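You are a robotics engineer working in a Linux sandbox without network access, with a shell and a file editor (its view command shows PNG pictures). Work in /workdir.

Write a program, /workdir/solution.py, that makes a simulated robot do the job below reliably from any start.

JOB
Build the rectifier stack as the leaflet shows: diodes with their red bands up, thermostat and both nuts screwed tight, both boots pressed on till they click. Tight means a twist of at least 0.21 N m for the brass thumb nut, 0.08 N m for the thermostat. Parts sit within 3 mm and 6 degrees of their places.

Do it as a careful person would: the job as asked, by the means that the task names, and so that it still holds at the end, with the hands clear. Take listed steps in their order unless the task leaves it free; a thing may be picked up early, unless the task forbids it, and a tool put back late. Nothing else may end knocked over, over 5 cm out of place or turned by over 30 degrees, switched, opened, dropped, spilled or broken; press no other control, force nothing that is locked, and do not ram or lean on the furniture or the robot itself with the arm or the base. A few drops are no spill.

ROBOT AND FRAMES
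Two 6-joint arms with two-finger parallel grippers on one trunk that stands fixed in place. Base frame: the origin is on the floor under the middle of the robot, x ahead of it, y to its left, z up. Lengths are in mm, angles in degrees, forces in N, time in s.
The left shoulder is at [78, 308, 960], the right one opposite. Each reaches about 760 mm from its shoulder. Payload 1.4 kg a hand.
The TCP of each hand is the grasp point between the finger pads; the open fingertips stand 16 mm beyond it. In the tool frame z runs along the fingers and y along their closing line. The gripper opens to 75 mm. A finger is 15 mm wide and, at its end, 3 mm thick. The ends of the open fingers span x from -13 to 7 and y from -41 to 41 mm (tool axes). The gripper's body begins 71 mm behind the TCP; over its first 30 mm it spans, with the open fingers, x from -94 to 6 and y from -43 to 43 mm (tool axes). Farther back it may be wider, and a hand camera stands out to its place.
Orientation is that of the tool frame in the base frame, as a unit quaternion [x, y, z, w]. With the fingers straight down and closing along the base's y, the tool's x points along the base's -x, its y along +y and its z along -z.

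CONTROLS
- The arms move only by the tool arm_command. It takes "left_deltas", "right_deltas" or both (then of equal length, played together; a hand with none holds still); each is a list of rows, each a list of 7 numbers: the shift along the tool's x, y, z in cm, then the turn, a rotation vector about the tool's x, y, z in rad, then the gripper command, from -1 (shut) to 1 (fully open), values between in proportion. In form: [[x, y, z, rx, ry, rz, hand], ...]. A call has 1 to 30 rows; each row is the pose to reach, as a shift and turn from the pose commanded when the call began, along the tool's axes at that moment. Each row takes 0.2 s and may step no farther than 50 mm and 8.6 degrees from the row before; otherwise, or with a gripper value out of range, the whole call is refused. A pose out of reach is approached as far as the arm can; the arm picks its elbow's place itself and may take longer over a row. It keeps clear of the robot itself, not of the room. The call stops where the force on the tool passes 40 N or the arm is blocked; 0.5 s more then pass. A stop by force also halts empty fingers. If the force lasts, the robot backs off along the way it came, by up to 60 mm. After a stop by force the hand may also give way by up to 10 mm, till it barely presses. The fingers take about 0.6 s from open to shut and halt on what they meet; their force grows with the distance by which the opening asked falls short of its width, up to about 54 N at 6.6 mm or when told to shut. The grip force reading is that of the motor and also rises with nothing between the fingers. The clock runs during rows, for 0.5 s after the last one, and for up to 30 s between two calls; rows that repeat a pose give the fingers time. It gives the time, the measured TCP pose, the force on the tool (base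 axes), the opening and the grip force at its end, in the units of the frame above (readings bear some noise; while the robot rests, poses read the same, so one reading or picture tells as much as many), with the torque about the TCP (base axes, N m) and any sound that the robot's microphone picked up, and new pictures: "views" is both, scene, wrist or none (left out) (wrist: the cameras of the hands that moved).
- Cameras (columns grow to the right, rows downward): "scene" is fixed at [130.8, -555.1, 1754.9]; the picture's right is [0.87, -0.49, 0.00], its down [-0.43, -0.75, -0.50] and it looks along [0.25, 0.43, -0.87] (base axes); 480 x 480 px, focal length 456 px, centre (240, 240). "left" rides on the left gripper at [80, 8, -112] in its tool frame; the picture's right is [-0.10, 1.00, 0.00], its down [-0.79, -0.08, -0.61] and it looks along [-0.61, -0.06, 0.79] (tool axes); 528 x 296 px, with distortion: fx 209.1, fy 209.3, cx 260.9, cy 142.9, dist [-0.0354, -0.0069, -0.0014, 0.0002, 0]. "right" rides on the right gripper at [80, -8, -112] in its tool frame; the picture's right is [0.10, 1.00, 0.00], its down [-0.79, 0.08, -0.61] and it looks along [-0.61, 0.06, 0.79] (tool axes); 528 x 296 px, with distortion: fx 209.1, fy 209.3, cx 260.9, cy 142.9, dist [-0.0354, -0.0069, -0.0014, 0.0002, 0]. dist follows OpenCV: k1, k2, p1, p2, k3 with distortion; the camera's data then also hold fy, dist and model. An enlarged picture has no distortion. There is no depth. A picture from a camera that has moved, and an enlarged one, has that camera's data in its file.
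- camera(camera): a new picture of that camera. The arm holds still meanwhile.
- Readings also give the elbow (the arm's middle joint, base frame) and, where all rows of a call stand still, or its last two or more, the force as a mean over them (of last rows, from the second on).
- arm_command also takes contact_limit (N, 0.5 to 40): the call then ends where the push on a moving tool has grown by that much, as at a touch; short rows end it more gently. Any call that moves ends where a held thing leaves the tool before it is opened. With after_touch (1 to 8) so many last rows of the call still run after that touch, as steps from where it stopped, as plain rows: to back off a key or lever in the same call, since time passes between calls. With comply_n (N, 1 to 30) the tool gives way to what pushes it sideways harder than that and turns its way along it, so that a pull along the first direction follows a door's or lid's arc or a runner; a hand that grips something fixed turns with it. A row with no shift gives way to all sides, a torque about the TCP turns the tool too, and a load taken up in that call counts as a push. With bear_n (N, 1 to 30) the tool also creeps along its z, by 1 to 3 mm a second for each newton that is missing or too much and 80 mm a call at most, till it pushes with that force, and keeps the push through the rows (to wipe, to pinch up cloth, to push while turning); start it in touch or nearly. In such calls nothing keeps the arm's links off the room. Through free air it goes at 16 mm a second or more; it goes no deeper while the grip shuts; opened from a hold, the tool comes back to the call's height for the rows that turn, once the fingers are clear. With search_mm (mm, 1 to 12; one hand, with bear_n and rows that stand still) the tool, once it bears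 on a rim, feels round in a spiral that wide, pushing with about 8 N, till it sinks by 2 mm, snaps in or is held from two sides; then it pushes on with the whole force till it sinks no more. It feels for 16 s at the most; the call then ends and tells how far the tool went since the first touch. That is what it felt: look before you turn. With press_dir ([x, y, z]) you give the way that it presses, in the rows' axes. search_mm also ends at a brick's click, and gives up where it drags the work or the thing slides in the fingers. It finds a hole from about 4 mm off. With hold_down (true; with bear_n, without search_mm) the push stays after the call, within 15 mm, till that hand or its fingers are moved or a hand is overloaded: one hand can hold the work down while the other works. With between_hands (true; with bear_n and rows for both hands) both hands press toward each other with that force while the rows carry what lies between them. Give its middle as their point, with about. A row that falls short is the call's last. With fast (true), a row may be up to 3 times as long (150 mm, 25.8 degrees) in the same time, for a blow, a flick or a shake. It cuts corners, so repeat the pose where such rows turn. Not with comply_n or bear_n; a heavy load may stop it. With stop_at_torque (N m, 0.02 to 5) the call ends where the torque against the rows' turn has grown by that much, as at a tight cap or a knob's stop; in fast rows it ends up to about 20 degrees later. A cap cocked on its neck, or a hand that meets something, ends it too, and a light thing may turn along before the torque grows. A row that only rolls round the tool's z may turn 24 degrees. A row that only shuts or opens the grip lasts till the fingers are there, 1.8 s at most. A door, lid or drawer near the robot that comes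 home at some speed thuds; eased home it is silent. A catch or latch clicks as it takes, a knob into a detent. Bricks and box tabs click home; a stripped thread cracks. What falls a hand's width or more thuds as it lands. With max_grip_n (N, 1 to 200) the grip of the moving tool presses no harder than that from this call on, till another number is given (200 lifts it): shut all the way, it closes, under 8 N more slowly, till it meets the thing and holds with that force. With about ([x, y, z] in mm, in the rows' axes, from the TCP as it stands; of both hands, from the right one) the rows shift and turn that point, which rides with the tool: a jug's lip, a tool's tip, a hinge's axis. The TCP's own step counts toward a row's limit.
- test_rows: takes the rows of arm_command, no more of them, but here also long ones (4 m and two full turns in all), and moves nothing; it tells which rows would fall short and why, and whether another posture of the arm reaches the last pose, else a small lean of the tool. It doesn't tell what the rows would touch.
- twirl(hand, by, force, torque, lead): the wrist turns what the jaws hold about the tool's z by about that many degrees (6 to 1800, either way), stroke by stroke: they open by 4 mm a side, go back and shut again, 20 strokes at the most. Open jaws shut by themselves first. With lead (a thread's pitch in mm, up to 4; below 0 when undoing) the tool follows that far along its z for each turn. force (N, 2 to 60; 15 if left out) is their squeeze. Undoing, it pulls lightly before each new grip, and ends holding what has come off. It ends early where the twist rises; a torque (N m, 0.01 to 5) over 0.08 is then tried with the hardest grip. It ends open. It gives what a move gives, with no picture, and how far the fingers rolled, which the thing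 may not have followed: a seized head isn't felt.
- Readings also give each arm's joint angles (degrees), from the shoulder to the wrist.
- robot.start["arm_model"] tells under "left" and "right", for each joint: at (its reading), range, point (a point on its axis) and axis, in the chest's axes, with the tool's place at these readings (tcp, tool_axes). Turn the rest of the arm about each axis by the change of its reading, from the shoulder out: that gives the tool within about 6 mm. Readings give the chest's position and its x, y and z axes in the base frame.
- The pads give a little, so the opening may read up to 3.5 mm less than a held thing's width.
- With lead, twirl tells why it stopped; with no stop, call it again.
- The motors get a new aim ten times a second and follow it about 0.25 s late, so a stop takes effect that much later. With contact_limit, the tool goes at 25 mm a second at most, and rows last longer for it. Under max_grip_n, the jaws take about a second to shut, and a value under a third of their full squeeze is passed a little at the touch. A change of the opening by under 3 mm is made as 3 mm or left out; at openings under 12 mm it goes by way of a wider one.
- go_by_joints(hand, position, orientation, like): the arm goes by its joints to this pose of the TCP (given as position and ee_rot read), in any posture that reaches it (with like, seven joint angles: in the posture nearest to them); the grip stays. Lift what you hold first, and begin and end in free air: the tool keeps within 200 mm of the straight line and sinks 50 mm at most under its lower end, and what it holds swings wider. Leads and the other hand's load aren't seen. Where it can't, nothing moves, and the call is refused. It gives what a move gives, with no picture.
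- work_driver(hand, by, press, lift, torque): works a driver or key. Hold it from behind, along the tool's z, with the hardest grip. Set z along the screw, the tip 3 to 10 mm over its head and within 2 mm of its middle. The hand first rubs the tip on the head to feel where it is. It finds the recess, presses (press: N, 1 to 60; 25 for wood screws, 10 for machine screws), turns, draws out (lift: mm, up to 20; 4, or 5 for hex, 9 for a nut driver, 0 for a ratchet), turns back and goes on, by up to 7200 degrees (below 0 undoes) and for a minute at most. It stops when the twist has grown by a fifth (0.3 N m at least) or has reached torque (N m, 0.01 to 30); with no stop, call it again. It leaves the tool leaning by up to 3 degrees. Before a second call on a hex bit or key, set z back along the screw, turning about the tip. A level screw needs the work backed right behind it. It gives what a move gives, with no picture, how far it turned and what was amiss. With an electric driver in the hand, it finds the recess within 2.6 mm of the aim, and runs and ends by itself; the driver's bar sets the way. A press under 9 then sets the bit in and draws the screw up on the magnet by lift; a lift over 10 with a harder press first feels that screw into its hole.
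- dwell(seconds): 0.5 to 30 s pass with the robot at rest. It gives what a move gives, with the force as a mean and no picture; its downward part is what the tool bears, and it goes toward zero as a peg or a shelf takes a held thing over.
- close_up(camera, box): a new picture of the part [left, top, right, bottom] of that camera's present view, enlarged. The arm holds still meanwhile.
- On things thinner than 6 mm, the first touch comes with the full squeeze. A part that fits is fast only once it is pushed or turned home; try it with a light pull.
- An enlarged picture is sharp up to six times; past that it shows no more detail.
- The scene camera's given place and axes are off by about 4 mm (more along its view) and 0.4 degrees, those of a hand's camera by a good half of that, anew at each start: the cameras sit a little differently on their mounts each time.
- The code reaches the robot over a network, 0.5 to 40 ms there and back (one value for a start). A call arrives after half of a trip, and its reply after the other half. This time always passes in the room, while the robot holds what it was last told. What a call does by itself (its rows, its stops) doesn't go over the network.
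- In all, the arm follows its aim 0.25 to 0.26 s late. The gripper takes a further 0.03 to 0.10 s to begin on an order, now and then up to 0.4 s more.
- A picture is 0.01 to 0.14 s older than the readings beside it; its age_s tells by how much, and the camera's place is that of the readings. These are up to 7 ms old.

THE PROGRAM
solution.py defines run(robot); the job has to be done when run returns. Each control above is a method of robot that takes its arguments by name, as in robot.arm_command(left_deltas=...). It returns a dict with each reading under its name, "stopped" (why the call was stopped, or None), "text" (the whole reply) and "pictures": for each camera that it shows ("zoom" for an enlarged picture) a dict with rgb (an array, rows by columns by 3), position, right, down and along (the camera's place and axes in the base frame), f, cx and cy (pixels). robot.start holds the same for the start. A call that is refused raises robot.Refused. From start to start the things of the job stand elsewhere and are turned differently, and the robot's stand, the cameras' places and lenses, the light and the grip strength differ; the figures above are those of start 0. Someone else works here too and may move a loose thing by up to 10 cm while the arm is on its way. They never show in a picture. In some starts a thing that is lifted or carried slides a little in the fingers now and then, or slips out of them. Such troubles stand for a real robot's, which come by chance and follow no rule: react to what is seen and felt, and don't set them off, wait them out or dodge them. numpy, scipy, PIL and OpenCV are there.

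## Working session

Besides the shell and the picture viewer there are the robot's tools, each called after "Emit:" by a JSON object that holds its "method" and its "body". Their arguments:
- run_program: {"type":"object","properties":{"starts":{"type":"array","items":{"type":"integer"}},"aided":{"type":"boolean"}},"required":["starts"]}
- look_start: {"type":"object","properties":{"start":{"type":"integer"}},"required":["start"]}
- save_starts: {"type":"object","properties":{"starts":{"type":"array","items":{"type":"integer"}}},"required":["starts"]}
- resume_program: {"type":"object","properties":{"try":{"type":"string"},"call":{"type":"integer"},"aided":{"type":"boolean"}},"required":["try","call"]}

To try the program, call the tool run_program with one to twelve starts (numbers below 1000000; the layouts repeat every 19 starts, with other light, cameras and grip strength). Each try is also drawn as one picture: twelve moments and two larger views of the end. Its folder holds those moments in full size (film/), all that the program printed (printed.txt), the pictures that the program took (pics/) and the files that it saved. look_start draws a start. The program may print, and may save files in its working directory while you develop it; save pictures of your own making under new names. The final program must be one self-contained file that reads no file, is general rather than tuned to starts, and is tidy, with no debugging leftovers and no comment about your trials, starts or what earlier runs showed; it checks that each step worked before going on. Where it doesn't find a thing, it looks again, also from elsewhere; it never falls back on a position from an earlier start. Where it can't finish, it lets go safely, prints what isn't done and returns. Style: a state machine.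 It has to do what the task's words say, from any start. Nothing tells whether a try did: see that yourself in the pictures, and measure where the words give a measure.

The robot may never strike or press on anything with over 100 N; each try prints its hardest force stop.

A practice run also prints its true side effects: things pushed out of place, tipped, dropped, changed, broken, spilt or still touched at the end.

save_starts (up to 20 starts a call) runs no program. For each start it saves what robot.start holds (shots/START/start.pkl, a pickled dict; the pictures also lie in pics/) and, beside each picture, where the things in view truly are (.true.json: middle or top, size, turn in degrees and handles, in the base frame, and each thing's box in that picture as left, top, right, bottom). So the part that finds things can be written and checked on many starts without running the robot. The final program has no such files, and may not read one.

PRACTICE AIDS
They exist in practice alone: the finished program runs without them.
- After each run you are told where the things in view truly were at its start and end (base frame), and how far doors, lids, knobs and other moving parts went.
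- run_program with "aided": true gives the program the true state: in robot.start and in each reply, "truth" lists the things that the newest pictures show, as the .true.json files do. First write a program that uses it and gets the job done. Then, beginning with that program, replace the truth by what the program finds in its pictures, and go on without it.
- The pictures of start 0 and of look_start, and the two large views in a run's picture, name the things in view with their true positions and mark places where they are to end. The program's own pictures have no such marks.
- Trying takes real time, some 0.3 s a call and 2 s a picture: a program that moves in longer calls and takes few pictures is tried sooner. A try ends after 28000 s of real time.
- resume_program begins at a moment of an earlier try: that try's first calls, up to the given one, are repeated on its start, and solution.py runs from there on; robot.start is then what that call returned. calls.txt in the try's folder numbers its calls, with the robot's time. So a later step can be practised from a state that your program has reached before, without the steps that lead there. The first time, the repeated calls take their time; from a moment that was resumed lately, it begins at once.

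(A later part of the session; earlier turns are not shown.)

```bash
cd /workdir/dev; cat plan.py
```

```text
# ------------------------------------------------------------------ grasps

HOVER = 38.0
STIFF = unit([-44, 0, -250])
PAD_END = np.array([[6.5, 0, 16], [-5.5, 0, 16]])


class Grip:
    """A family of grasps of one width: tool poses in the part's frame, and their costs."""

    def __init__(self, width, room, poses, costs=0.0, carries=True, sink=0.0, builds=True):
        self.width, self.opening, self.carries = width, min(width + 2 * room, FULL_GAP), carries
        self.poses = np.array(poses)
        self.costs = np.broadcast_to(costs, len(self.poses))
        self.sink, self.builds = sink, builds and carries


def round_grip(radius, *holds):
    """Across a round part, from all round in a plane through its axis.

    Each hold is a height on the axis and how far the fingertips reach past it; the first is the best.
    """
    turns = [tool_rot(0, a) for a in np.radians(np.arange(-180, 180, 5))]
    poses = [pose(R, (0, 0, z) - R @ (0.5, 0, 16 - past)) for z, past in holds for R in turns]
    return Grip(2 * radius, 7, poses, np.repeat(1.5 * np.arange(len(holds)), len(turns)))


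def pinch(x, y, floor, heading, lean):
    """The pose with the lowest corner of the fingertips over a point and at the height `floor`."""
    R = tool_rot(np.radians(heading), np.radians(lean))
    contact = R @ (0.5 + 4.5 * np.clip(lean / 25, -1, 1), 0, 16)
    return pose(R, (x - contact[0], y - contact[1], floor - (PAD_END @ R.T)[:, 2].min()))


def flat_grip(radius, floor):
    return spread_grip(2 * radius, 6, [(0, 0, 0, 0)], floor, range(-20, 60, 5), 0.5 * (floor > 0))


def spread_grip(width, room, places, floor, leans, cost, carries=True):
    """Pinches at (x, y, heading, cost) with each of the leans."""
    poses = [pinch(x, y, floor, heading, lean) for x, y, heading, _ in places for lean in leans]
    return Grip(width, room, poses, np.repeat([cost + place[3] for place in places], len(leans)), carries, max(-floor, 0))


def strip_grips(width, middle, free, headings, floors):
    """Across a long part: near its middle to carry it, farther out only to drag it."""
    near = [(middle + dx, 0, h, (1.5 * dx / free) ** 2) for dx in np.linspace(-1.5, 1.5, 7) * free for h in headings]
    far = [(x, 0, h, 0) for x in (-104, -85, -55, -30, 30, 55, 85, 104) for h in headings]
    return [spread_grip(width, 7, near, floor, range(-20, 55, 5), cost) for floor, cost in floors] + [
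        spread_grip(width, 7, far, floors[0][0], range(0, 55, 5), 1, False)]


def tilted_grip(width, top):
    """Across a tall block with one finger low on its side and the other just below its top edge."""
    poses, costs = [], []
    for roll in np.radians((-22, -17, -11, 11, 17, 22)):
        for lean in np.radians(range(0, 50, 5)):
            R = rot_x(roll) @ tool_rot(0, lean)
            low = PAD_END[(PAD_END @ R.T)[:, 2].argmin()]
            for x in (-12, 0, 12):
                poses.append(pose(R, np.array([x, 0, top / 2]) - R @ low))
                costs.append(1 + (roll / 0.25) ** 2 + (x / 14) ** 2)
    return Grip(width + 3, 7, poses, costs, builds=False)


def endwise_grip(length, radius):
    """From end to end of a round part that lies on its side."""
    turns = [rot_x(np.pi / 2) @ rot_x(roll) @ rot_z(yaw) @ tool_rot(0, np.radians(1))
             for roll in np.radians((-15, 0, 15)) for yaw in (0, np.pi)]
    return Grip(length, 9, [pose(R, (0, 0, length / 2) - R @ (0.5, 0, 19 - 0.75 * radius)) for R in turns], 3, builds=False)


def bar_grips(x):
    tab = [(x, y, h, -y / 20) for y in (-38, -55) for h in (90, -90)]
    return strip_grips(50, 0.15 * x, 14, (0, 180), ((0.2, 3), (-3, 1), (-6, 0))) + [
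        spread_grip(30, 6, tab, floor, range(0, 55, 5), cost, False) for floor, cost in ((0.2, 3), (-4, 2))]


FINGERTIP = Grip(0, 0, [], carries=False)
GRIPS = {
    LOWER_BAR: bar_grips(-TAB_X),
    UPPER_BAR: bar_grips(TAB_X),
    LOCATOR: strip_grips(54, 0, 40, (0,), ((0.6, 1), (-4, 0))) + [
        spread_grip(11, 9, [(s * DIODE_PITCH / 2, 0, 90, 0) for s in (-1, 1)], floor, range(20, 65, 5), cost)
        for floor, cost in ((0.6, 5), (-4, 4))],
    COOLER: strip_grips(54, 0, 16, (0,), ((2, 0),)) + [
        tilted_grip(54, 34),
        spread_grip(8.2, 5, [(s * 108.3, 0, 90, 0) for s in (-1, 1)], 4.8, range(10, 56, 3), 1, False)],
    DIODE: [round_grip(21, (14, 7), (15, 4))],
    SLEEVE: [round_grip(7, (26, 7), (29, 4))],
    COLLAR: [flat_grip(14, 0.8)],
    WASHER: [flat_grip(12, 0.2), flat_grip(12, -3)],
    NUT: [round_grip(14.4, (9, 6), (9.5, 4))],
    THERMOSTAT: [round_grip(11, (14.6, 8), (14.6, 5)), endwise_grip(27, 11)],
    BLUE_BOOT: [round_grip(9.5, (13, 7.5), (13, 5)), endwise_grip(23, 9.5)],
    RED_BOOT: [round_grip(9.5, (13, 7.5), (13, 5)), endwise_grip(23, 9.5)],
}


def spins(kind):
    """The turns about a part's own axis that leave it the same."""
    count = 24 if kind.radius else 2 if kind in (LOCATOR, COOLER) else 1
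    return np.array([pose(rot_z(2 * np.pi * k / count)) for k in range(count)])


# ---------------------------------------------------------------- the table

ON_RESTS = (LOWER_BAR, UPPER_BAR, LOCATOR, WASHER)


class Scene:
    """The known parts, and a map of how far each place is from anything else on the mat."""

    def __init__(self):
        self.things, self.open_mat = [], None

    def of(self, kind):
        return [thing for thing in self.things if thing.kind is kind]

    @property
    def base(self):
        return self.of(BASE)[0]

    @property
    def loose(self):
        return [thing for thing in self.things if thing.kind in LOOSE_KINDS and not thing.built]

    def floors(self):
        """The heights on the stack at which a fallen part can come to lie."""
        tops = [thing.corners[:, 2].max() for thing in self.things if thing.built and thing.kind in (LOCATOR, COOLER)]
        return [TABLE_Z + PLATE_Z] + tops[-1:]

    def add_washer_rest(self):
        """The washers lie side by side on the two ribs of a rest, which the fingers have to keep off."""
        washers = [thing.T[:3, 3] for thing in self.of(WASHER) if TABLE_Z + 7 < thing.T[2, 3] < TABLE_Z + 17]
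        if len(washers) == 2 and abs(np.linalg.norm(washers[1] - washers[0]) - 51) < 6 and not self.of(WASHER_REST):
            x, y, _ = washers[1] - washers[0]
            self.things.append(Thing(WASHER_REST, pose(rot_z(np.arctan2(y, x)), np.r_[np.mean(washers, 0)[:2], TABLE_Z])))

    def others(self, *skip):
        return [(thing.kind.shape, thing.T) for thing in self.things if thing not in skip]

    def move_base(self, T):
        for thing in self.things:
            if thing.built:
                thing.T = T @ thing.place
        self.base.T = T

    def map_mat(self, views):
        masks = [view.blocked for view in views]
        for view in views:
            cover = view.blocked.astype(np.uint8)
            for thing in self.things:
                for hull in thing.kind.shape.hulls():
                    px, depth = view.project(apply(thing.T, hull))
                    if depth.min() > 30:
                        outline = cv2.convexHull(np.clip(px, -4000, 4000).round().astype(np.int32))
                        cv2.fillConvexPoly(cover, outline, 1)
                        cv2.polylines(cover, [outline], True, 1, int(10 * view.f / depth.mean()) + 1)
            view.blocked = cover > 0
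        chart = Chart(views, MAP_LOW, MAP_HIGH, MAP_CELL)
        seen = chart.layer(None, 8) > 0.004
        taken = seen & (chart.layer('mat', 8) < 0.3)
        for view, mask in zip(views, masks):
            view.blocked = mask
        cells = np.stack(np.meshgrid(*(MAP_LOW[k] + MAP_CELL * np.arange(chart.size[k]) for k in (0, 1)), 0), -1)[:, :, 0]
        for thing in self.things:
            if thing.kind in ON_RESTS and not thing.built:
                taken |= ~seen & (thing.beside(cells) < 8)
        taken[[0, -1]], taken[:, [0, -1]] = True, True
        self.open_mat = MAP_CELL * cv2.distanceTransform((~taken).astype(np.uint8), cv2.DIST_L2, 5)

    def mat_room(self, pts):
        j, i = np.moveaxis(np.round((pts[..., :2] - MAP_LOW) / MAP_CELL).astype(int), -1, 0)
        return self.open_mat[np.clip(i, 0, len(self.open_mat) - 1), np.clip(j, 0, self.open_mat.shape[1] - 1)]

    def clearance(self, pts, radii, skip, far=12.0):
        """How far balls are from the table and the parts, up to `far`."""
        radii = np.broadcast_to(radii, pts.shape[:-1])
        room = np.minimum(pts[..., 2] - radii - TABLE_Z, far)
        for things, top in (([self.base], STUD_TOP), ([t for t in self.things if t.kind is not BASE], None)):
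            things = [thing for thing in things if thing not in skip]
            top = TABLE_Z + top if top else max([thing.corners[:, 2].max() for thing in things], default=0)
            low = pts[..., 2] - radii < top + far
            p, r, least = pts[low], radii[low], room[low]
            for thing in things:
                corners = thing.corners
                a, b = corners.min(0) - far, corners.max(0) + far
                near = np.flatnonzero((p[:, 0] + r > a[0]) & (p[:, 0] - r < b[0]) & (p[:, 1] + r > a[1]) & (p[:, 1] - r < b[1]))
                least[near] = np.minimum(least[near], thing.clearance(p[near]) - r[near])
            room[low] = least
        return room

    def floor_room(self, pts, skip):
        """How far places on the table are from the parts and from anything else."""
        room = self.mat_room(pts)
        for thing in self.things:
            if thing not in skip and not thing.built:
                room = np.minimum(room, thing.beside(pts))
        return room

    def hand_cost(self, arm, tools, opening, skip, lift=HOVER, easy_lean=28):
        """What speaks against the hand being at each of the tool poses; infinite where it can't be."""
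        cost = np.full(tools.shape[:-2], np.inf)
        askew = np.abs(tools[..., 2, 1]) * (opening > 0)
        ok = (tools[..., 2, 2] < -0.25) & (askew < 0.4)
        spare = np.minimum(arm.model.slack(tools[ok], opening), arm.model.slack(shifted(tools[ok], lift * UP), opening))
        ok[ok] = spare > 1
        T, spare = tools[ok], spare[spare > 1]
        balls = hand_balls(arm.hand, opening)
        tips = balls[:, 2] > 0
        rooms = np.zeros((len(T), 3))
        for k in range(0, len(T), 3000):
            pts = apply_all(T[k:k + 3000], balls[:, :3])
            room = self.clearance(pts, balls[:, 3], skip)
            low = np.where(pts[:, tips, 2] < TABLE_Z + 14, self.mat_room(pts[:, tips]), 12)
            rooms[k:k + 3000] = np.c_[room[:, tips].min(1), room[:, ~tips].min(1), low.min(1)]
            rooms[k:k + 3000, 2] = np.minimum(rooms[k:k + 3000, 2] + 2, self.clearance(pts[:, tips] + 5 * UP, balls[tips, 3], skip).min(1))
        lean = np.degrees(np.arccos(np.clip(T[:, 2, :3] @ STIFF, -1, 1)))
        cost[ok] = np.where((rooms[:, 0] > -0.6) & (rooms[:, 1] > 2.5), 0, np.inf) + (lean / easy_lean) ** 2 + 10 * askew[ok] ** 2 \
            + 3 * ramp(spare, 16, 0) ** 2 + 0.3 * ramp(spare, 50, 0) + 3 * ramp(rooms[:, 1], 10, 2) ** 2 + 4 * ramp(rooms[:, 2], 5, 0)
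        return cost

    def route(self, arm, tool, load=None):
        """Commands that go up, across and down to a pose, clear of everything."""
        opening = max(arm.gap, arm.opening)
        balls = hand_balls(arm.hand, opening)
        if load:
            outline = np.r_[footprint(load.kind), np.vstack(load.kind.shape.hulls())]
            balls = np.r_[balls, np.c_[apply(arm.hold, outline), np.zeros(len(outline))]]
        way = arm.arc(tool, int(np.clip(max(np.divide(apart(arm.aim, tool), (15, 6))), 4, 40)))
        rises = np.arange(0, 200, 10.0)
        pts = apply_all(way, balls[:, :3])[:, None] + rises[:, None, None] * UP
        room = self.clearance(pts, balls[:, 3], [load], 20.0).min(2)
        if room[:, 0].min() > min(room[0, 0], room[-1, 0], 18) - 1 > 5 and apart(way[0], tool)[0] < 120 \
                and arm.model.slack(way, opening).min() > 0:
            return arm.rows(way, 20)
        blocked = (room < 18) | ((pts[..., 2] - balls[:, 3]).min(2) < TABLE_Z + 45)
        rise = np.where(blocked, rises + 10, 0).max(1)
        rise = np.max([rise[np.clip(np.arange(len(way)) + k, 0, len(way) - 1)] - 4 * abs(k) for k in range(-8, 9)], 0)

        def lifted(T, height):
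            T = shifted(T, height * UP)
            inward = unit((arm_base(arm.hand) - T[:3, 3]) * (1, 1, 0))
            options = np.array([shifted(T, d * toward) for d in range(0, 150, 5) for toward in (inward, AHEAD)])
            fine = arm.model.slack(options, opening) > 0.5
            if load:
                fine &= PLATFORM.distance(apply_all(options, balls[:, :3])).min(1) > 12
            return options[np.argmax(fine)]

        up, down = ([lifted(way[k], h) for h in np.linspace(0, rise[k], 6)] for k in (0, -1))
        across = [lifted(T, h) for T, h in zip(way, rise)]
        return arm.rows(up, 18) + arm.rows(across, 25 if load else 38) + arm.rows([across[-1]] + down[:0:-1] + [tool], 16)


# -------------------------------------------------------------- planning


class Move:
    """One grasp and carry: with which arm and grip, from which tool pose, and where the part goes."""

    def __init__(self, arm, grip, tool, target, purpose, cost):
        self.arm, self.grip, self.tool, self.target, self.purpose, self.cost = arm, grip, tool, target, purpose, cost


def footprint(kind):
    """Points that cover a part as seen from above."""
    if kind.radius:
        return np.vstack(kind.shape.hulls())
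    return np.vstack([grid(np.arange(b[0], b[3] + 1, (b[3] - b[0]) / np.ceil((b[3] - b[0]) / 12)),
                           np.linspace(b[1], b[4], int((b[4] - b[1]) / 12) + 2), 0) for b in kind.shape.boxes])


def postures(kind):
    """The ways in which a part is put down on the table, about the origin."""
    if kind.radius is None:
        return [pose(rot_z(a)) for a in np.arange(24 // len(spins(kind))) * np.pi / 12]
    lying = [look.rest for look in kind.looks if look.rest[2, 2] < 0.5]
    return [np.eye(4)] + [pose(rot_z(a)) @ rest for rest in lying for a in np.arange(8) * np.pi / 4]


def relay_poses(scene, thing, keep_clear=()):
    """Free places, well spread, where the part can be put down for a new grasp, and their costs."""
    kind = thing.kind
    step = 20 if kind.radius else 25
    spots = grid(np.arange(230, 640, step), np.arange(-560, 561, step), TABLE_Z)
    room = scene.floor_room(spots, [thing])
    for other in keep_clear:
        room = np.minimum(room, other.beside(spots))
    poses, costs = [], []
    if kind.radius:
        chosen = []
        for k in np.argsort(-np.minimum(room, 70), kind='stable'):
            if room[k] > kind.radius + 22 and all(np.linalg.norm(spots[k] - spots[j]) > 75 for j in chosen):
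                chosen.append(k)
        for k in chosen:
            poses += [shifted(T, spots[k]) for T in postures(kind)]
            costs += [ramp(room[k] - kind.radius, 50, 20)] * len(postures(kind))
        return poses, costs
    spots = spots[room > 36]
    for T in postures(kind):
        fit = scene.floor_room(apply(T, footprint(kind)) + spots[:, None], [thing]).min(1)
        chosen = []
        for k in np.argsort(-fit):
            if fit[k] > 10 and all(np.linalg.norm(spots[k] - spots[j]) > 70 for j in chosen):
                chosen.append(k)
        poses += [shifted(T, spots[k]) for k in chosen]
        costs += [1.5 * ramp(fit[k], 30, 10) for k in chosen]
    return poses, costs


def drag_poses(scene, thing):
    """Where a part gets to when it is slid straight over free table."""
    pts = apply(thing.T, footprint(thing.kind))
    poses = []
    for a in np.radians(np.arange(90, 271, 15)):
        for distance in range(10, 130, 10):
            shift = distance * np.array([np.cos(a), np.sin(a), 0])
            fresh = thing.beside(pts + shift) > 14
            if (scene.floor_room(pts + shift, [thing])[fresh] < 4).any():
                break
            if distance % 20 == 0:
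                poses.append(shifted(thing.T, shift))
    return poses


def fits_part(arm, kind, grip):
    """Which of the grasps keep the hand, but for its fingers' ends, off the part itself."""
    balls = hand_balls(arm.hand, grip.opening)
    if grip.width != 54 and kind in (LOCATOR, COOLER):
        balls = balls[balls[:, 2] < -30]
    return (kind.shape.distance(apply_all(grip.poses, balls[:, :3])) - balls[:, 3]).min(1) > 1.5


def plan_move(scene, arms, thing, goal, lift=HOVER, keep_clear=(), banned=()):
    """The first move of the cheapest way to bring a part to the goal pose, or with no goal out of the way."""
    kind = thing.kind
    options = [(arm, grip) for arm in arms for grip in GRIPS[kind]]
    owner = [(arm, grip, G) for arm, grip in options for G in grip.poses]
    extra = np.concatenate([np.where(fits_part(arm, kind, grip), grip.costs, np.inf) for arm, grip in options])
    aslant = np.array([not grip.builds or kind.radius is None and grip.width < 50 for _, grip, _ in owner])
    carries = np.array([grip.carries for _, grip, _ in owner])

    def costs(poses, rise=HOVER, putting=True, easy_lean=28):
        """Cost by pose, grasp and spin. Fingers that stand beyond the part's underside let go that much higher."""
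        frames = (np.array(poses)[:, None] @ spins(kind))[:, None]
        return np.concatenate([scene.hand_cost(arm, shifted(frames @ grip.poses[:, None], putting * grip.sink * UP),
                                               grip.opening, [thing], rise, easy_lean) for arm, grip in options], 1)

    picks = costs([thing.T], putting=False)[0] + extra[:, None]
    for g, s in np.argwhere(np.isfinite(picks)):
        tool = thing.T @ spins(kind)[s] @ owner[g][2]
        picks[g, s] += 4 * sum(d < 12 and a < 14 for d, a in (apart(tool, T) for T in banned)) ** 2
    pick = picks.min(1)

    def move(g, target, purpose, cost):
        arm, grip, G = owner[g]
        return Move(arm, grip, thing.T @ spins(kind)[picks[g].argmin()] @ G, target, purpose, cost)

    best = None
    if not np.isfinite(pick).any():
        return best
    if goal is not None:
        finish = np.where(carries, costs([goal], lift, True, 20)[0].min(1) + np.where(aslant, 20, 0), np.inf)
        g = (pick + finish).argmin()
        if np.isfinite(pick[g] + finish[g]):
            best = move(g, goal, 'build', pick[g] + finish[g])
            if best.cost < 8:
                return best
    poses, prices = relay_poses(scene, thing, keep_clear)
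    relays = len(poses)
    if kind.radius is None:
        poses += drag_poses(scene, thing)
    if not poses:
        return best
    table = costs(poses).min(2)
    regrasp = np.where([grip.sink > 0 for _, grip, _ in owner], np.inf, extra)
    prices = np.r_[prices, np.ones(len(poses) - relays)] + 4
    onward = np.zeros(len(poses))
    if goal is not None:
        rest = finish
        for _ in range(3):
            onward = (table + regrasp + rest).min(1)
            rest = np.minimum(finish, np.where(carries, (table + (prices + onward)[:, None])[:relays].min(0, initial=np.inf), np.inf))
    reach = np.min([np.linalg.norm(np.array(poses)[:, :2, 3] - arm_base(arm.hand)[:2], axis=1) for arm in arms], 0)
    onward[relays:] = np.minimum(onward, reach / 5)[relays:]
    total = pick + table + (prices + onward)[:, None]
    total[:relays, ~carries] = np.inf
    p, g = np.unravel_index(total.argmin(), total.shape)
    if np.isfinite(total[p, g]) and (best is None or total[p, g] < best.cost):
        best = move(g, poses[p], 'relay' if p < relays else 'drag', total[p, g])
    return best


def plan_rake(scene, arms, thing):
    """How to draw a part nearer with a fingertip on its top, or in a hole of it; None if there is no way."""
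    if thing.kind.radius:
        spots = [np.r_[thing.middle[:2], thing.corners[:, 2].max() - 0.5]]
    else:
        spots = apply(thing.T, grid((-STUD_X, STUD_X), (0,), thing.kind.shape.boxes[0][5] - 1.5))
    targets, moves = drag_poses(scene, thing), []
    for arm in arms:
        balls = hand_balls(arm.hand, 0)
        for spot in spots:
            out = unit((spot - arm_base(arm.hand)) * (1, 1, 0))
            tools = pose(np.array([tool_rot(np.arctan2(out[1], out[0]) + turn, lean) @ rot_z(roll) for turn in (-0.25, 0, 0.25)
                                   for lean in np.radians(range(20, 76, 3)) for roll in np.radians(range(-100, 101, 10))]))
            low = apply_all(tools, balls[:, :3])[..., 2] - balls[:, 3]
            tools[:, :3, 3] = spot + 3 * out - 16 * tools[:, :3, 2] * (1, 1, 0) - low[:, balls[:, 2] > 12].min(1)[:, None] * UP
            costs = scene.hand_cost(arm, tools, 0, [thing], 25)
            costs[(thing.clearance(apply_all(tools, balls[:, :3])) - balls[:, 3])[:, balls[:, 2] < 0].min(1) < 0] = np.inf
            tool = tools[costs.argmin()]
            for target in targets:
                shift = target[:3, 3] - thing.T[:3, 3]
                if np.isfinite(costs.min()) and -unit(shift) @ out > 0.7 and np.linalg.norm(shift) < 90:
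                    cost = costs.min() + shift @ out / 10 + scene.hand_cost(arm, shifted(tool, shift)[None], 0, [thing], 25)[0] / 4
                    moves.append(Move(arm, FINGERTIP, tool, target, 'rake', cost))
    return min((move for move in moves if np.isfinite(move.cost)), key=lambda move: move.cost, default=None)


def plan_strokes(scene, arms, thing, seated, opening):
    """An arm, a grasp of a screw at its seat, and how many degrees the hand can turn either way from there."""
    grip, best = GRIPS[thing.kind][0], (np.inf, None, None, 0)
    angles = np.arange(0, 360, 5)
    for arm in arms:
        for lean in (10, 0, 20):
            G = min(grip.poses, key=lambda G: apart(G, pose(tool_rot(0, np.radians(lean))))[1])
            tools = np.array([seated @ pose(rot_z(a)) @ G for a in np.radians(angles)])
            costs = np.where(arm.model.slack(tools) > 8, scene.hand_cost(arm, tools, opening, [thing]), np.inf)
            for half in range(4, 16):
                means = np.mean([np.roll(costs, k) for k in range(-half, half + 1)], 0) + 40 / half + abs(lean - 10) / 10
                if means.min() < best[0]:
                    best = (means.min(), arm, tools[means.argmin()], 5 * half)
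    return best[1:]


def plan_press(scene, arms, thing):
    """An arm and the pose in which its shut fingertips touch the top of a part."""
    tools = np.array([thing.T @ pinch(0, 0, thing.kind.height, heading, lean) for heading in range(0, 360, 15) for lean in (0, 10, 20)])
    costs = np.array([scene.hand_cost(arm, shifted(tools, -8 * UP), 0, [thing], HOVER + 8, 8) for arm in arms])
    k, g = np.unravel_index(costs.argmin(), costs.shape)
    return (arms[k], tools[g]) if np.isfinite(costs[k, g]) else (None, None)


# ------------------------------------------------------------------ the job


def seat(x=0.0, y=0.0, z=0.0):
    return pose(None, (x, y, PLATE_Z + z))


def on_studs(kind, z):
    return [(kind, seat(side * STUD_X, 0, z)) for side in (-1, 1)]


NUTS = on_studs(NUT, 49)
STEPS = ([(THERMOSTAT, seat(0, PIN_Y))] + on_studs(SLEEVE, 0) + [(LOWER_BAR, seat()), (LOCATOR, seat(z=4))]
         + [(DIODE, seat(k * DIODE_PITCH, 0, 4)) for k in (0, -1, 1)] + [(UPPER_BAR, seat(z=24)), (COOLER, seat(z=28))]
         + on_studs(COLLAR, 38) + on_studs(WASHER, 46) + NUTS + NUTS[:1]
         + [(BLUE_BOOT, seat(-TAB_X, POST_Y, 4)), (RED_BOOT, seat(TAB_X, POST_Y, 28))])


def entry_rise(kind, place):
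    """How far above its place a part first meets what it goes over or into."""
    if kind is THERMOSTAT:
        return 8.0
    if kind is DIODE:
        return 6.0
    if kind in (BLUE_BOOT, RED_BOOT):
        return POST_TOP - 4
    return STUD_TOP - place[2, 3]


# ---------------------------------------------------------- towing the base

TRAIL = 260.0
BASE_RIM = np.r_[grid(np.linspace(-120, 120, 17), (-70, 70), 0), grid((-120, 120), np.linspace(-55, 55, 8), 0)]


def towed(T, side, shift):
    """The poses of the base while one stud is pulled along a line and the rest trails after it."""
    stud, tail = apply(T, [(side * STUD_X, 0, 0), (side * (STUD_X - TRAIL), 0, 0)])
    count = int(np.linalg.norm(shift) / 15) + 1
    poses = []
    for _ in range(count):
        stud = stud + shift / count
        along = unit(stud - tail)
        tail = stud - TRAIL * along
        poses.append(pose(rot_z(np.arctan2(side * along[1], side * along[0])), stud - STUD_X * along))
    return poses


def far_approaches(scene, arms):
    """For each part that only a leaning hand gets at: the low balls of the hand in some grasps, and their costs."""
    found = []
    for thing in scene.loose:
        if min(reaches(thing.middle)) < 480:
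            continue
        balls, costs = [], []
        for arm in arms:
            for grip in GRIPS[thing.kind]:
                tools = (thing.T @ spins(thing.kind))[:, None] @ grip.poses[fits_part(arm, thing.kind, grip)]
                tools = tools.reshape(-1, 4, 4)
                cost = scene.hand_cost(arm, tools, grip.opening, scene.things) + (0 if grip.carries else 6)
                hand = hand_balls(arm.hand, grip.opening)
                hand = hand[(hand[:, 2] < -30) | (hand[:, 2] > 14)]
                for k in np.flatnonzero(cost < min(cost.min(initial=np.inf) + 5, 20))[::2]:
                    balls.append(np.c_[apply(tools[k], hand[:, :3]), hand[:, 3]])
                    costs.append(cost[k])
        if costs:
            keep = np.linspace(0, len(costs) - 1, min(len(costs), 40)).astype(int)
            found.append((np.array(balls)[keep], np.array(costs)[keep] - min(costs)))
    return found


def reaches(point):
    """How far a point is from each arm's axis."""
    return [np.linalg.norm((point - arm_base(hand))[:2]) for hand in SIDE]


def site_cost(T, approaches):
    """What speaks against building with the base at pose T."""
    cost = 0.0
    for x, y, weight in ((-STUD_X, 0, 1), (STUD_X, 0, 1), (0, PIN_Y, 0.5), (-TAB_X, POST_Y, 0.3), (TAB_X, POST_Y, 0.3)):
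        point = apply(T, [x, y, 0])
        near, far = sorted(reaches(point))
        cost += weight * ((max(near - 455, 0) / 20) ** 2 + (max(far - 500, 0) / 60) ** 2 + (max(250 - point[0], 0) / 15) ** 2)
    for balls, costs in approaches:
        room = (BASE.shape.distance(apply(inv(T), balls[..., :3])) - balls[..., 3]).min(1)
        cost += min((costs + 3 * ramp(room, 25, 10) + 30 * ramp(room, 10, -5)).min(), 30)
    return cost


def plan_tow(scene, arms):
    """The first pull (stud, shift) toward a better site, the poses on the whole way there, and the parts in that way."""
    base = scene.base
    approaches = far_approaches(scene, arms)
    small = [thing for thing in scene.loose if thing.kind.radius and thing.kind not in ON_RESTS]
    middles = np.array([thing.middle * (1, 1, 0) + (TABLE_Z + 20) * UP for thing in small]).reshape(-1, 3)
    sizes = np.array([np.hypot(thing.kind.radius, thing.lying * thing.kind.height / 2) for thing in small])
    gaps = BASE.shape.distance(apply(inv(base.T), middles)) - sizes
    best = (site_cost(base.T, approaches), None, [], [])
    for shift in grid(np.arange(-200, 1, 20), np.arange(-125, 126, 25), 0):
        for sides in ((1,), (-1,), (1, -1), (-1, 1)):
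            if np.linalg.norm(shift) < 30:
                continue
            way = [base.T]
            for side in sides:
                way += towed(way[-1], side, shift + apply(base.T, [side * STUD_X, 0, 0]) - apply(way[-1], [side * STUD_X, 0, 0]))
            rim = apply_all(np.array(way), BASE_RIM).reshape(-1, 3)
            moved = base.beside(rim)
            room = scene.floor_room(rim[moved > 6], small + [base])
            if (room < np.minimum(0.25 * moved[moved > 6], 14)).any():
                continue
            left = BASE.shape.distance(apply_all(np.array([inv(T) for T in way]), middles)) - sizes
            crowded = (left.min(0) < np.minimum(gaps - 4, 16)) | (left[-1] < np.minimum(gaps - 4, 28))
            cost = 1.5 * len(sides) + 2.0 * crowded.sum() + np.linalg.norm(shift) / 200
            if cost < best[0]:
                cost += site_cost(way[-1], approaches)
            if cost < best[0]:
                best = (cost, (sides[0], shift), way, [thing for thing, yes in zip(small, crowded) if yes])
    return best[1:]
```

```bash
cd /workdir/dev; cat arm.py parts.py
```

```text
# ------------------------------------------------------------------ an arm


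class Trouble(Exception):
    """Something went other than planned, and the state at hand can't mend it."""


class Arm:
    """One arm. Its methods take true poses of the fingers."""

    def __init__(self, robot, hand):
        self.robot, self.hand, self.side = robot, hand, SIDE[hand]
        self.model = ArmModel(hand)
        self.reply = robot.start
        self.commanded = self.read()
        self.opening = self.gap
        self.adrift = False
        self.hold = None
        self.lags = []
        self.lens = robot.start['pictures'][hand]
        self.balance = np.ones(3, np.float32)

    def read(self):
        R = Rotation.from_quat(self.reply[self.hand + '_ee_rot']).as_matrix()
        return pose(R, self.reply[self.hand + '_position'])

    @property
    def gap(self):
        return float(self.reply[self.hand + '_finger_gap'])

    @property
    def force(self):
        return np.array(self.reply[self.hand + '_force'], float)

    @property
    def torque(self):
        return np.array(self.reply[self.hand + '_wrist_torque'], float)

    @property
    def tool(self):
        return self.model.tool(self.read())

    @property
    def aim(self):
        return self.model.tool(self.commanded)

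    def play(self, commands, openings=None, **options):
        """One call with these poses (as the motors read them); gives why it stopped, if it did."""
        openings = [self.opening] * len(commands) if openings is None else openings
        back = inv(self.commanded)
        rows = []
        for T, opening in zip(commands, openings):
            D = back @ T
            grip = np.clip(2 * opening / FULL_GAP - 1, -1, 1)
            rows.append([float(v) for v in (*D[:3, 3] / 10, *rotvec(D[:3, :3]), grip)])
        self.reply = self.robot.arm_command(**{self.hand + '_deltas': rows}, **options)
        self.opening = openings[-1]
        stopped, short = self.reply['stopped'], 'out of reach' in self.reply['text']
        if short and max(np.divide(apart(self.read(), commands[-1]), (9, 4))) > 1:
            stopped = stopped or 'the pose is out of reach'
        self.commanded = self.read() if stopped else commands[-1]
        self.adrift |= bool(stopped or short)
        if stopped and 'left the tool' in stopped:
            raise Trouble('a part slipped out of the fingers')
        return stopped

    def anchor(self):
        """In free air, set the command anew where a call has shifted it by an unknown amount."""
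        if self.adrift:
            T = self.read()
            try:
                self.reply = self.robot.go_by_joints(hand=self.hand, position=T[:3, 3].tolist(),
                                                     orientation=Rotation.from_matrix(T[:3, :3]).as_quat().tolist(),
                                                     like=list(self.reply[self.hand + '_joint angles']))
            except self.robot.Refused:
                return
            self.commanded, self.adrift = T, False

    def heard(self, sound):
        return any(line.startswith('heard') and sound in line for line in self.reply['text'].split('\n'))

    def run(self, commands, **options):
        """Play any number of rows, split where they step too far."""
        rows, last = [], self.commanded
        for T in commands:
            d, a = apart(last, T)
            pieces = int(max(np.ceil(d / 48), np.ceil(a / 8.3), 1))
            rows += [blend(last, T, (k + 1) / pieces) for k in range(pieces)]
            last = T
        while rows:
            count = next((k for k, T in enumerate(rows[:30]) if apart(self.commanded, T)[1] > 160), 30)
            stopped = self.play(rows[:count], **options)
            if stopped:
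                return stopped
            rows = rows[count:]
        return None

    def rows(self, tools, step):
        """Commands that pass through the tool poses at an even pace, easing in and out."""
        cost = np.cumsum([0] + [max(d / step, a / min(7.0, step / 2), 1e-6) for d, a in map(apart, tools, tools[1:])])
        n = int(np.ceil(cost[-1]))
        marks = np.linspace(0, 1, n + 1)[1:] if n < 3 else np.r_[0.4, np.linspace(1.2, n - 0.2, n), n + 0.6, n + 1] / (n + 1)
        places = np.minimum(np.interp(marks * cost[-1], cost, np.arange(len(tools))), len(tools) - 1 - 1e-9)
        return [self.model.command(blend(tools[int(k)], tools[int(k) + 1], k % 1)) for k in places]

    def arc(self, tool, count=16):
        """The tool poses on the way to a pose when each joint turns evenly."""
        q0, q1 = solve_arm(self.hand, self.commanded)[0], solve_arm(self.hand, self.model.command(tool))[0]
        return np.array([self.model.tool(arm_chain(self.hand, q)[2]) for q in np.linspace(q0, q1, count)[:-1]] + [tool])

    def swing(self, tool, step=40.0):
        self.anchor()
        return self.run(self.rows(self.arc(tool), step))

    def line(self, tool, step=20.0, **options):
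        """Go straight to a pose."""
        return self.run(self.rows([self.aim, tool], step), **options)

    def rise(self, height, step=12.0):
        """Go straight up, or down for a height below zero."""
        return self.line(shifted(self.aim, height * UP), step)

    def note_lag(self):
        """In free air, note how far the fingers have come to rest from their aim."""
        tool, aim = self.tool, self.aim
        self.lags = self.lags[-3:] + [np.r_[tool[:3, 3] - aim[:3, 3], rotvec(tool[:3, :3] @ aim[:3, :3].T)]]

    def toward(self, tool):
        """The aim that puts the fingers at a pose if they trail it as they have lately."""
        return twist(tool, -np.mean(self.lags, 0), tool[:3, 3])

    def grip(self, opening, **options):
        """Move the fingers and wait for them."""
        self.play([self.commanded] * 3, [opening] * 3, **options)
        return self.gap

    def picture(self, points=None, margin=12.0, grow=1.5):
        """A view enlarged to the given points and a margin (mm) round them; else of all above the gripper."""
        height, width = self.lens['rgb'].shape[:2]
        centre, f = np.array([self.lens['cx'], self.lens['cy']]), self.lens['f']
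        low, high = centre + f * np.array([-0.93, -0.68]), centre + f * np.array([0.93, 0.36])
        if points is not None:
            c = apply(inv(self.model.camera(self.read())), points)
            depth = np.maximum(c[:, 2:], 30)
            xy = np.clip(c[:, :2] / depth, -1.3, 1.3)
            px = centre + f * xy * (1 + self.lens['dist'][0] * (xy ** 2).sum(1, keepdims=True))
            low, high = (np.clip(v, 0, (width, centre[1] + 0.4 * f)) for v in
                         ((px - f * margin / depth).min(0), (px + f * margin / depth).max(0)))
        size = np.array([width, height], float)
        half = size * np.clip(((high - low) / size).max(), 1 / 5.5, 1) / 2
        middle = np.clip((low + high) / 2, half, size - half)
        box = [float(v) for v in (*(middle - half), *(middle + half))]
        shot = self.robot.close_up(camera=self.hand, box=box)['pictures']['zoom']
        u, _, vt = np.linalg.svd(np.c_[shot['right'], shot['down'], shot['along']])
        read = pose(u @ vt, shot['position']) @ inv(self.model.mount)
        view = View(shot, self.model.camera(read))
        view.read, view.arm = read, self
        view.blocked = hand_mask(view, view.T @ self.model.fingers, self.gap, grow)
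        return view


def polar_pose(hand, azimuth, radius, z, lean=0.0, turn=0.0):
    """A tool pose by its bearing (degrees, outward positive) and distance from the arm's axis."""
    a = np.radians(azimuth) * SIDE[hand]
    p = arm_base(hand) + radius * np.array([np.cos(a), np.sin(a), 0])
    return pose(tool_rot(a + np.radians(turn), np.radians(lean)), (p[0], p[1], z))

# --------------------------------------------------------------- the parts
# Each part's frame has its origin at the middle of its underside, z up as it is built in.

PLATE_Z = 45.0
STUD_X = 97.0
STUD_TOP = 110.0
PIN_Y = -53.0
TAB_X, POST_Y, POST_TOP = 56.0, -78.0, 20.0
DIODE_PITCH = 53.0
REST_Z = 12.0
FIN_END, FIN_PITCH = 66.0, 9.923


def circle(r, z, n=8, x=0.0, y=0.0):
    a = (np.arange(n) + 0.5) * 2 * np.pi / n
    return np.c_[x + r * np.cos(a), y + r * np.sin(a), np.full(n, float(z))]


def grid(xs, ys, z):
    return np.array([(x, y, z) for x in xs for y in ys], float)


def base_shape():
    s = Shape().loop(rect(-119.3, 119.3, -69.3, 69.3), PLATE_Z).block(-120, 120, -70, 70, 0, PLATE_Z)
    s.lines += [((x, -70, 0), (x, 70, 0)) for x in (-120, 120)]
    for side in (-1, 1):
        s.drum(side * STUD_X, 0, 4, PLATE_Z, STUD_TOP - 1, rims=(0,)).ring(side * STUD_X, 0, STUD_TOP, 3)
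        s.loop(rect(side * 88 - 10, side * 88 + 10, -63, -43), PLATE_Z)
    return s.drum(0, PIN_Y, 2, PLATE_Z, PLATE_Z + 7.6)


def strip_shape(half, thick):
    s = Shape().block(-113, 113, -half, half, 0, thick)
    return s.ring(-STUD_X, 0, thick, 7.5).ring(STUD_X, 0, thick, 7.5)


def bar_shape(x):
    edge = [(-113, -25), (x - 15, -25), (x - 15, -92), (x + 15, -92), (x + 15, -25), (113, -25), (113, 25), (-113, 25)]
    s = strip_shape(25, 4).slab(edge, 0, 4).block(x - 15, x + 15, -92, -25, 0, 4)
    s.lines += [((x - 15, y, 4), (x + 15, y, 4)) for y in (-34, -56)]
    return s.drum(x, POST_Y, 4, 4, POST_TOP - 1, rims=(0,)).ring(x, POST_Y, POST_TOP, 3.1)


def locator_shape():
    s = strip_shape(27, 6).slab(rect(-113, 113, -27, 27), 0, 6)
    for k in (-1, 0, 1):
        s.ring(k * DIODE_PITCH, 0, 6, 21.5)
    return s


def cooler_shape():
    s = strip_shape(27, 9.8).slab(rect(-113, 113, -27, 27), 0, 9.8).block(-FIN_END, FIN_END, -27, 27, 9.8, 36)
    s.lines += [((x, y, 9.8), (x, y, 36)) for x in (-FIN_END, FIN_END) for y in (-27, 27)]
    s.lines += [((x, -27, 9.8), (x, 27, 9.8)) for x in (-FIN_END, FIN_END)]
    for x in FIN_PITCH * np.arange(14) - FIN_END:
        s.loop(rect(x, x + 3, -27, 27), 36)
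    return s


def tube_shape(radius, height, bore, bevel=0.25):
    return Shape().drum(0, 0, radius, bevel, height - bevel).ring(0, 0, height - bevel, bore).ring(0, 0, bevel, bore)


def diode_shape():
    return Shape().drum(0, 0, 21, 1.2, 19).ring(0, 0, 20, 16.3)


def nut_shape():
    return Shape().drum(0, 0, 14.35, 4.2, 13.8).drum(0, 0, 9, 0, 4.2, rims=(0,)).ring(0, 0, 13.8, 4.35).ring(0, 0, 0, 4.35)


def boot_shape():
    return Shape().drum(0, 0, 9.5, 0, 20).drum(0, 0, 7, 20, 23, rims=(1,)).ring(0, 0, 0, 5.3)


def thermostat_shape():
    return Shape().drum(0, 0, 11, 9, 20).drum(0, 0, 10, 20, 21, rims=(1,)).drum(0, 0, 8.6, 0, 9, rims=(0,)).ring(0, 0, 0, 2.6) \
        .block(-5, 5, -5, 5, 21, 27)


class Look:
    """How a part shows from above in one way of lying: coloured marks, and a halo round them."""

    def __init__(self, marks, halo, rest=None, turns=1, tilt=1.0, lift=1.5):
        self.marks, self.halo = marks, np.asarray(halo, float)
        self.rest = np.eye(4) if rest is None else rest
        self.turns, self.tilt, self.lift = turns, tilt, lift


class Kind:
    """A sort of part. Long parts have no radius."""

    def __init__(self, name, count, shape, height, radius, looks):
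        self.name, self.count, self.shape, self.height, self.radius, self.looks = name, count, shape, height, radius, looks


def raised(z):
    return pose(None, (0, 0, z))


def on_side(radius, height):
    """The pose of a round part that lies with its top toward x."""
    return pose(rot_y(np.pi / 2), (-height / 2, 0, radius))


def flat_looks(marks, halo, rest, turns, tilt, lift):
    """The looks of a flat part on its rest of that height, and on the table."""
    return [Look([(colour, pts + z * UP) for colour, pts in marks], halo + z * UP, raised(z), turns, t, l)
            for z, t, l in ((rest, tilt, lift), (0, 2, 1.5))]


def strip_halo(z):
    return np.r_[grid((-95, -30, 0, 30, 95), (-39, 39), z), grid((-126, 126), (-14, 14), z)]


def bar_kind(name, x, band):
    marks = [('copper', grid(np.linspace(-105, 105, 7), (-17, 17), 4)), ('copper', grid((x - 8, x + 8), (-65, -86), 4)),
             (band, grid((x - 7, x + 7), (-42, -50), 4))]
    return Kind(name, 1, bar_shape(x), 4, None, flat_looks(marks, strip_halo(4), 10, 60, 7, 6))


def boot_kind(colour):
    lying = Look([(colour, grid((-7, 0, 7), (-4, 4), 12))], circle(21, 9, 12), on_side(9.5, 23), 8)
    upright = Look([(colour, circle(4, 22, 6))], circle(19, 18, 12))
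    return Kind(colour + ' boot', 1, boot_shape(), 23, 9.5, [lying, upright])


BASE = Kind('lower heat sink', 1, base_shape(), PLATE_Z, None, [Look(
    [('grey', grid(np.linspace(-105, 105, 6), (-25, 15, 55), PLATE_Z)), ('grey', grid((-50, -17, 17, 50), (-55,), PLATE_Z))],
    np.r_[grid((-90, -30, 30, 90), (-92, 92), PLATE_Z), grid((-142, 142), (-45, 0, 45), PLATE_Z)], None, 48)])
LOWER_BAR = bar_kind('lower bar', -TAB_X, 'blue')
UPPER_BAR = bar_kind('upper bar', TAB_X, 'red')
LOCATOR = Kind('locator', 1, locator_shape(), 6, None, flat_looks(
    [('red', grid((-106, -84, -27, 27, 84, 106), (-19, 19), 6))], strip_halo(6), REST_Z, 60, 3, 5))
COOLER = Kind('upper heat sink', 1, cooler_shape(), 36, None, [Look(
    [('black', grid((-55, -18, 18, 55), (-18, 0, 18), 30)), ('black', grid((-106, -84, 84, 106), (-17, 17), 8))],
    np.r_[grid((-45, 0, 45), (-62, 62), 18), grid((-100, 100), (-41, 41), 8), grid((-127, 127), (-14, 14), 8)], None, 60)])
DIODE = Kind('diode', 3, diode_shape(), 20, 21, [Look(
    [('red', circle(18, 20, 12)), ('pale', circle(8, 20))], circle(33, 20, 12))])
SLEEVE = Kind('sleeve', 2, tube_shape(7, 36, 4.4), 36, 7, [
    Look([('white', circle(5.4, 36)), ('pale', np.r_[circle(2, 14, 3), circle(2, 26, 3)])], circle(15, 36, 12)),
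    Look([('white', grid((-13, -4, 4, 13), (-2, 2), 12))], np.r_[grid((-12, 0, 12), (-14, 14), 8), grid((-26, 26), (0,), 8)],
         on_side(7, 36), 16)])
COLLAR = Kind('collar', 2, tube_shape(14, 8, 4.5), 8, 14, [Look([('purple', circle(9.5, 8))], circle(23, 8, 12))])
WASHER = Kind('washer', 2, tube_shape(12, 3, 5.1, 0), 3, 12, flat_looks([('slate', circle(8.5, 3))], circle(19, 3, 12), REST_Z, 1, 2, 2))
NUT = Kind('nut', 2, nut_shape(), 14, 14.5, [Look([('brass', circle(9.5, 14))], circle(24, 14, 12))])
THERMOSTAT = Kind('thermostat', 1, thermostat_shape(), 20, 11, [
    Look([('orange', grid((2, 7), (-6, 0, 6), 14))], circle(24, 10, 12), on_side(11, 20), 12, 6),
    Look([('orange', circle(7, 18))], circle(21, 18, 12))])
WASHER_REST = Kind('washer rest', 1, Shape().block(-45, 45, -16, 16, 0, 4).block(-32, -19, -21, 21, 0, 11).block(19, 32, -21, 21, 0, 11),
                   11, None, [])
BLUE_BOOT, RED_BOOT = boot_kind('blue'), boot_kind('red')
LOOSE_KINDS = (LOWER_BAR, UPPER_BAR, LOCATOR, COOLER, DIODE, COLLAR, NUT, THERMOSTAT, BLUE_BOOT, RED_BOOT, WASHER, SLEEVE)
```

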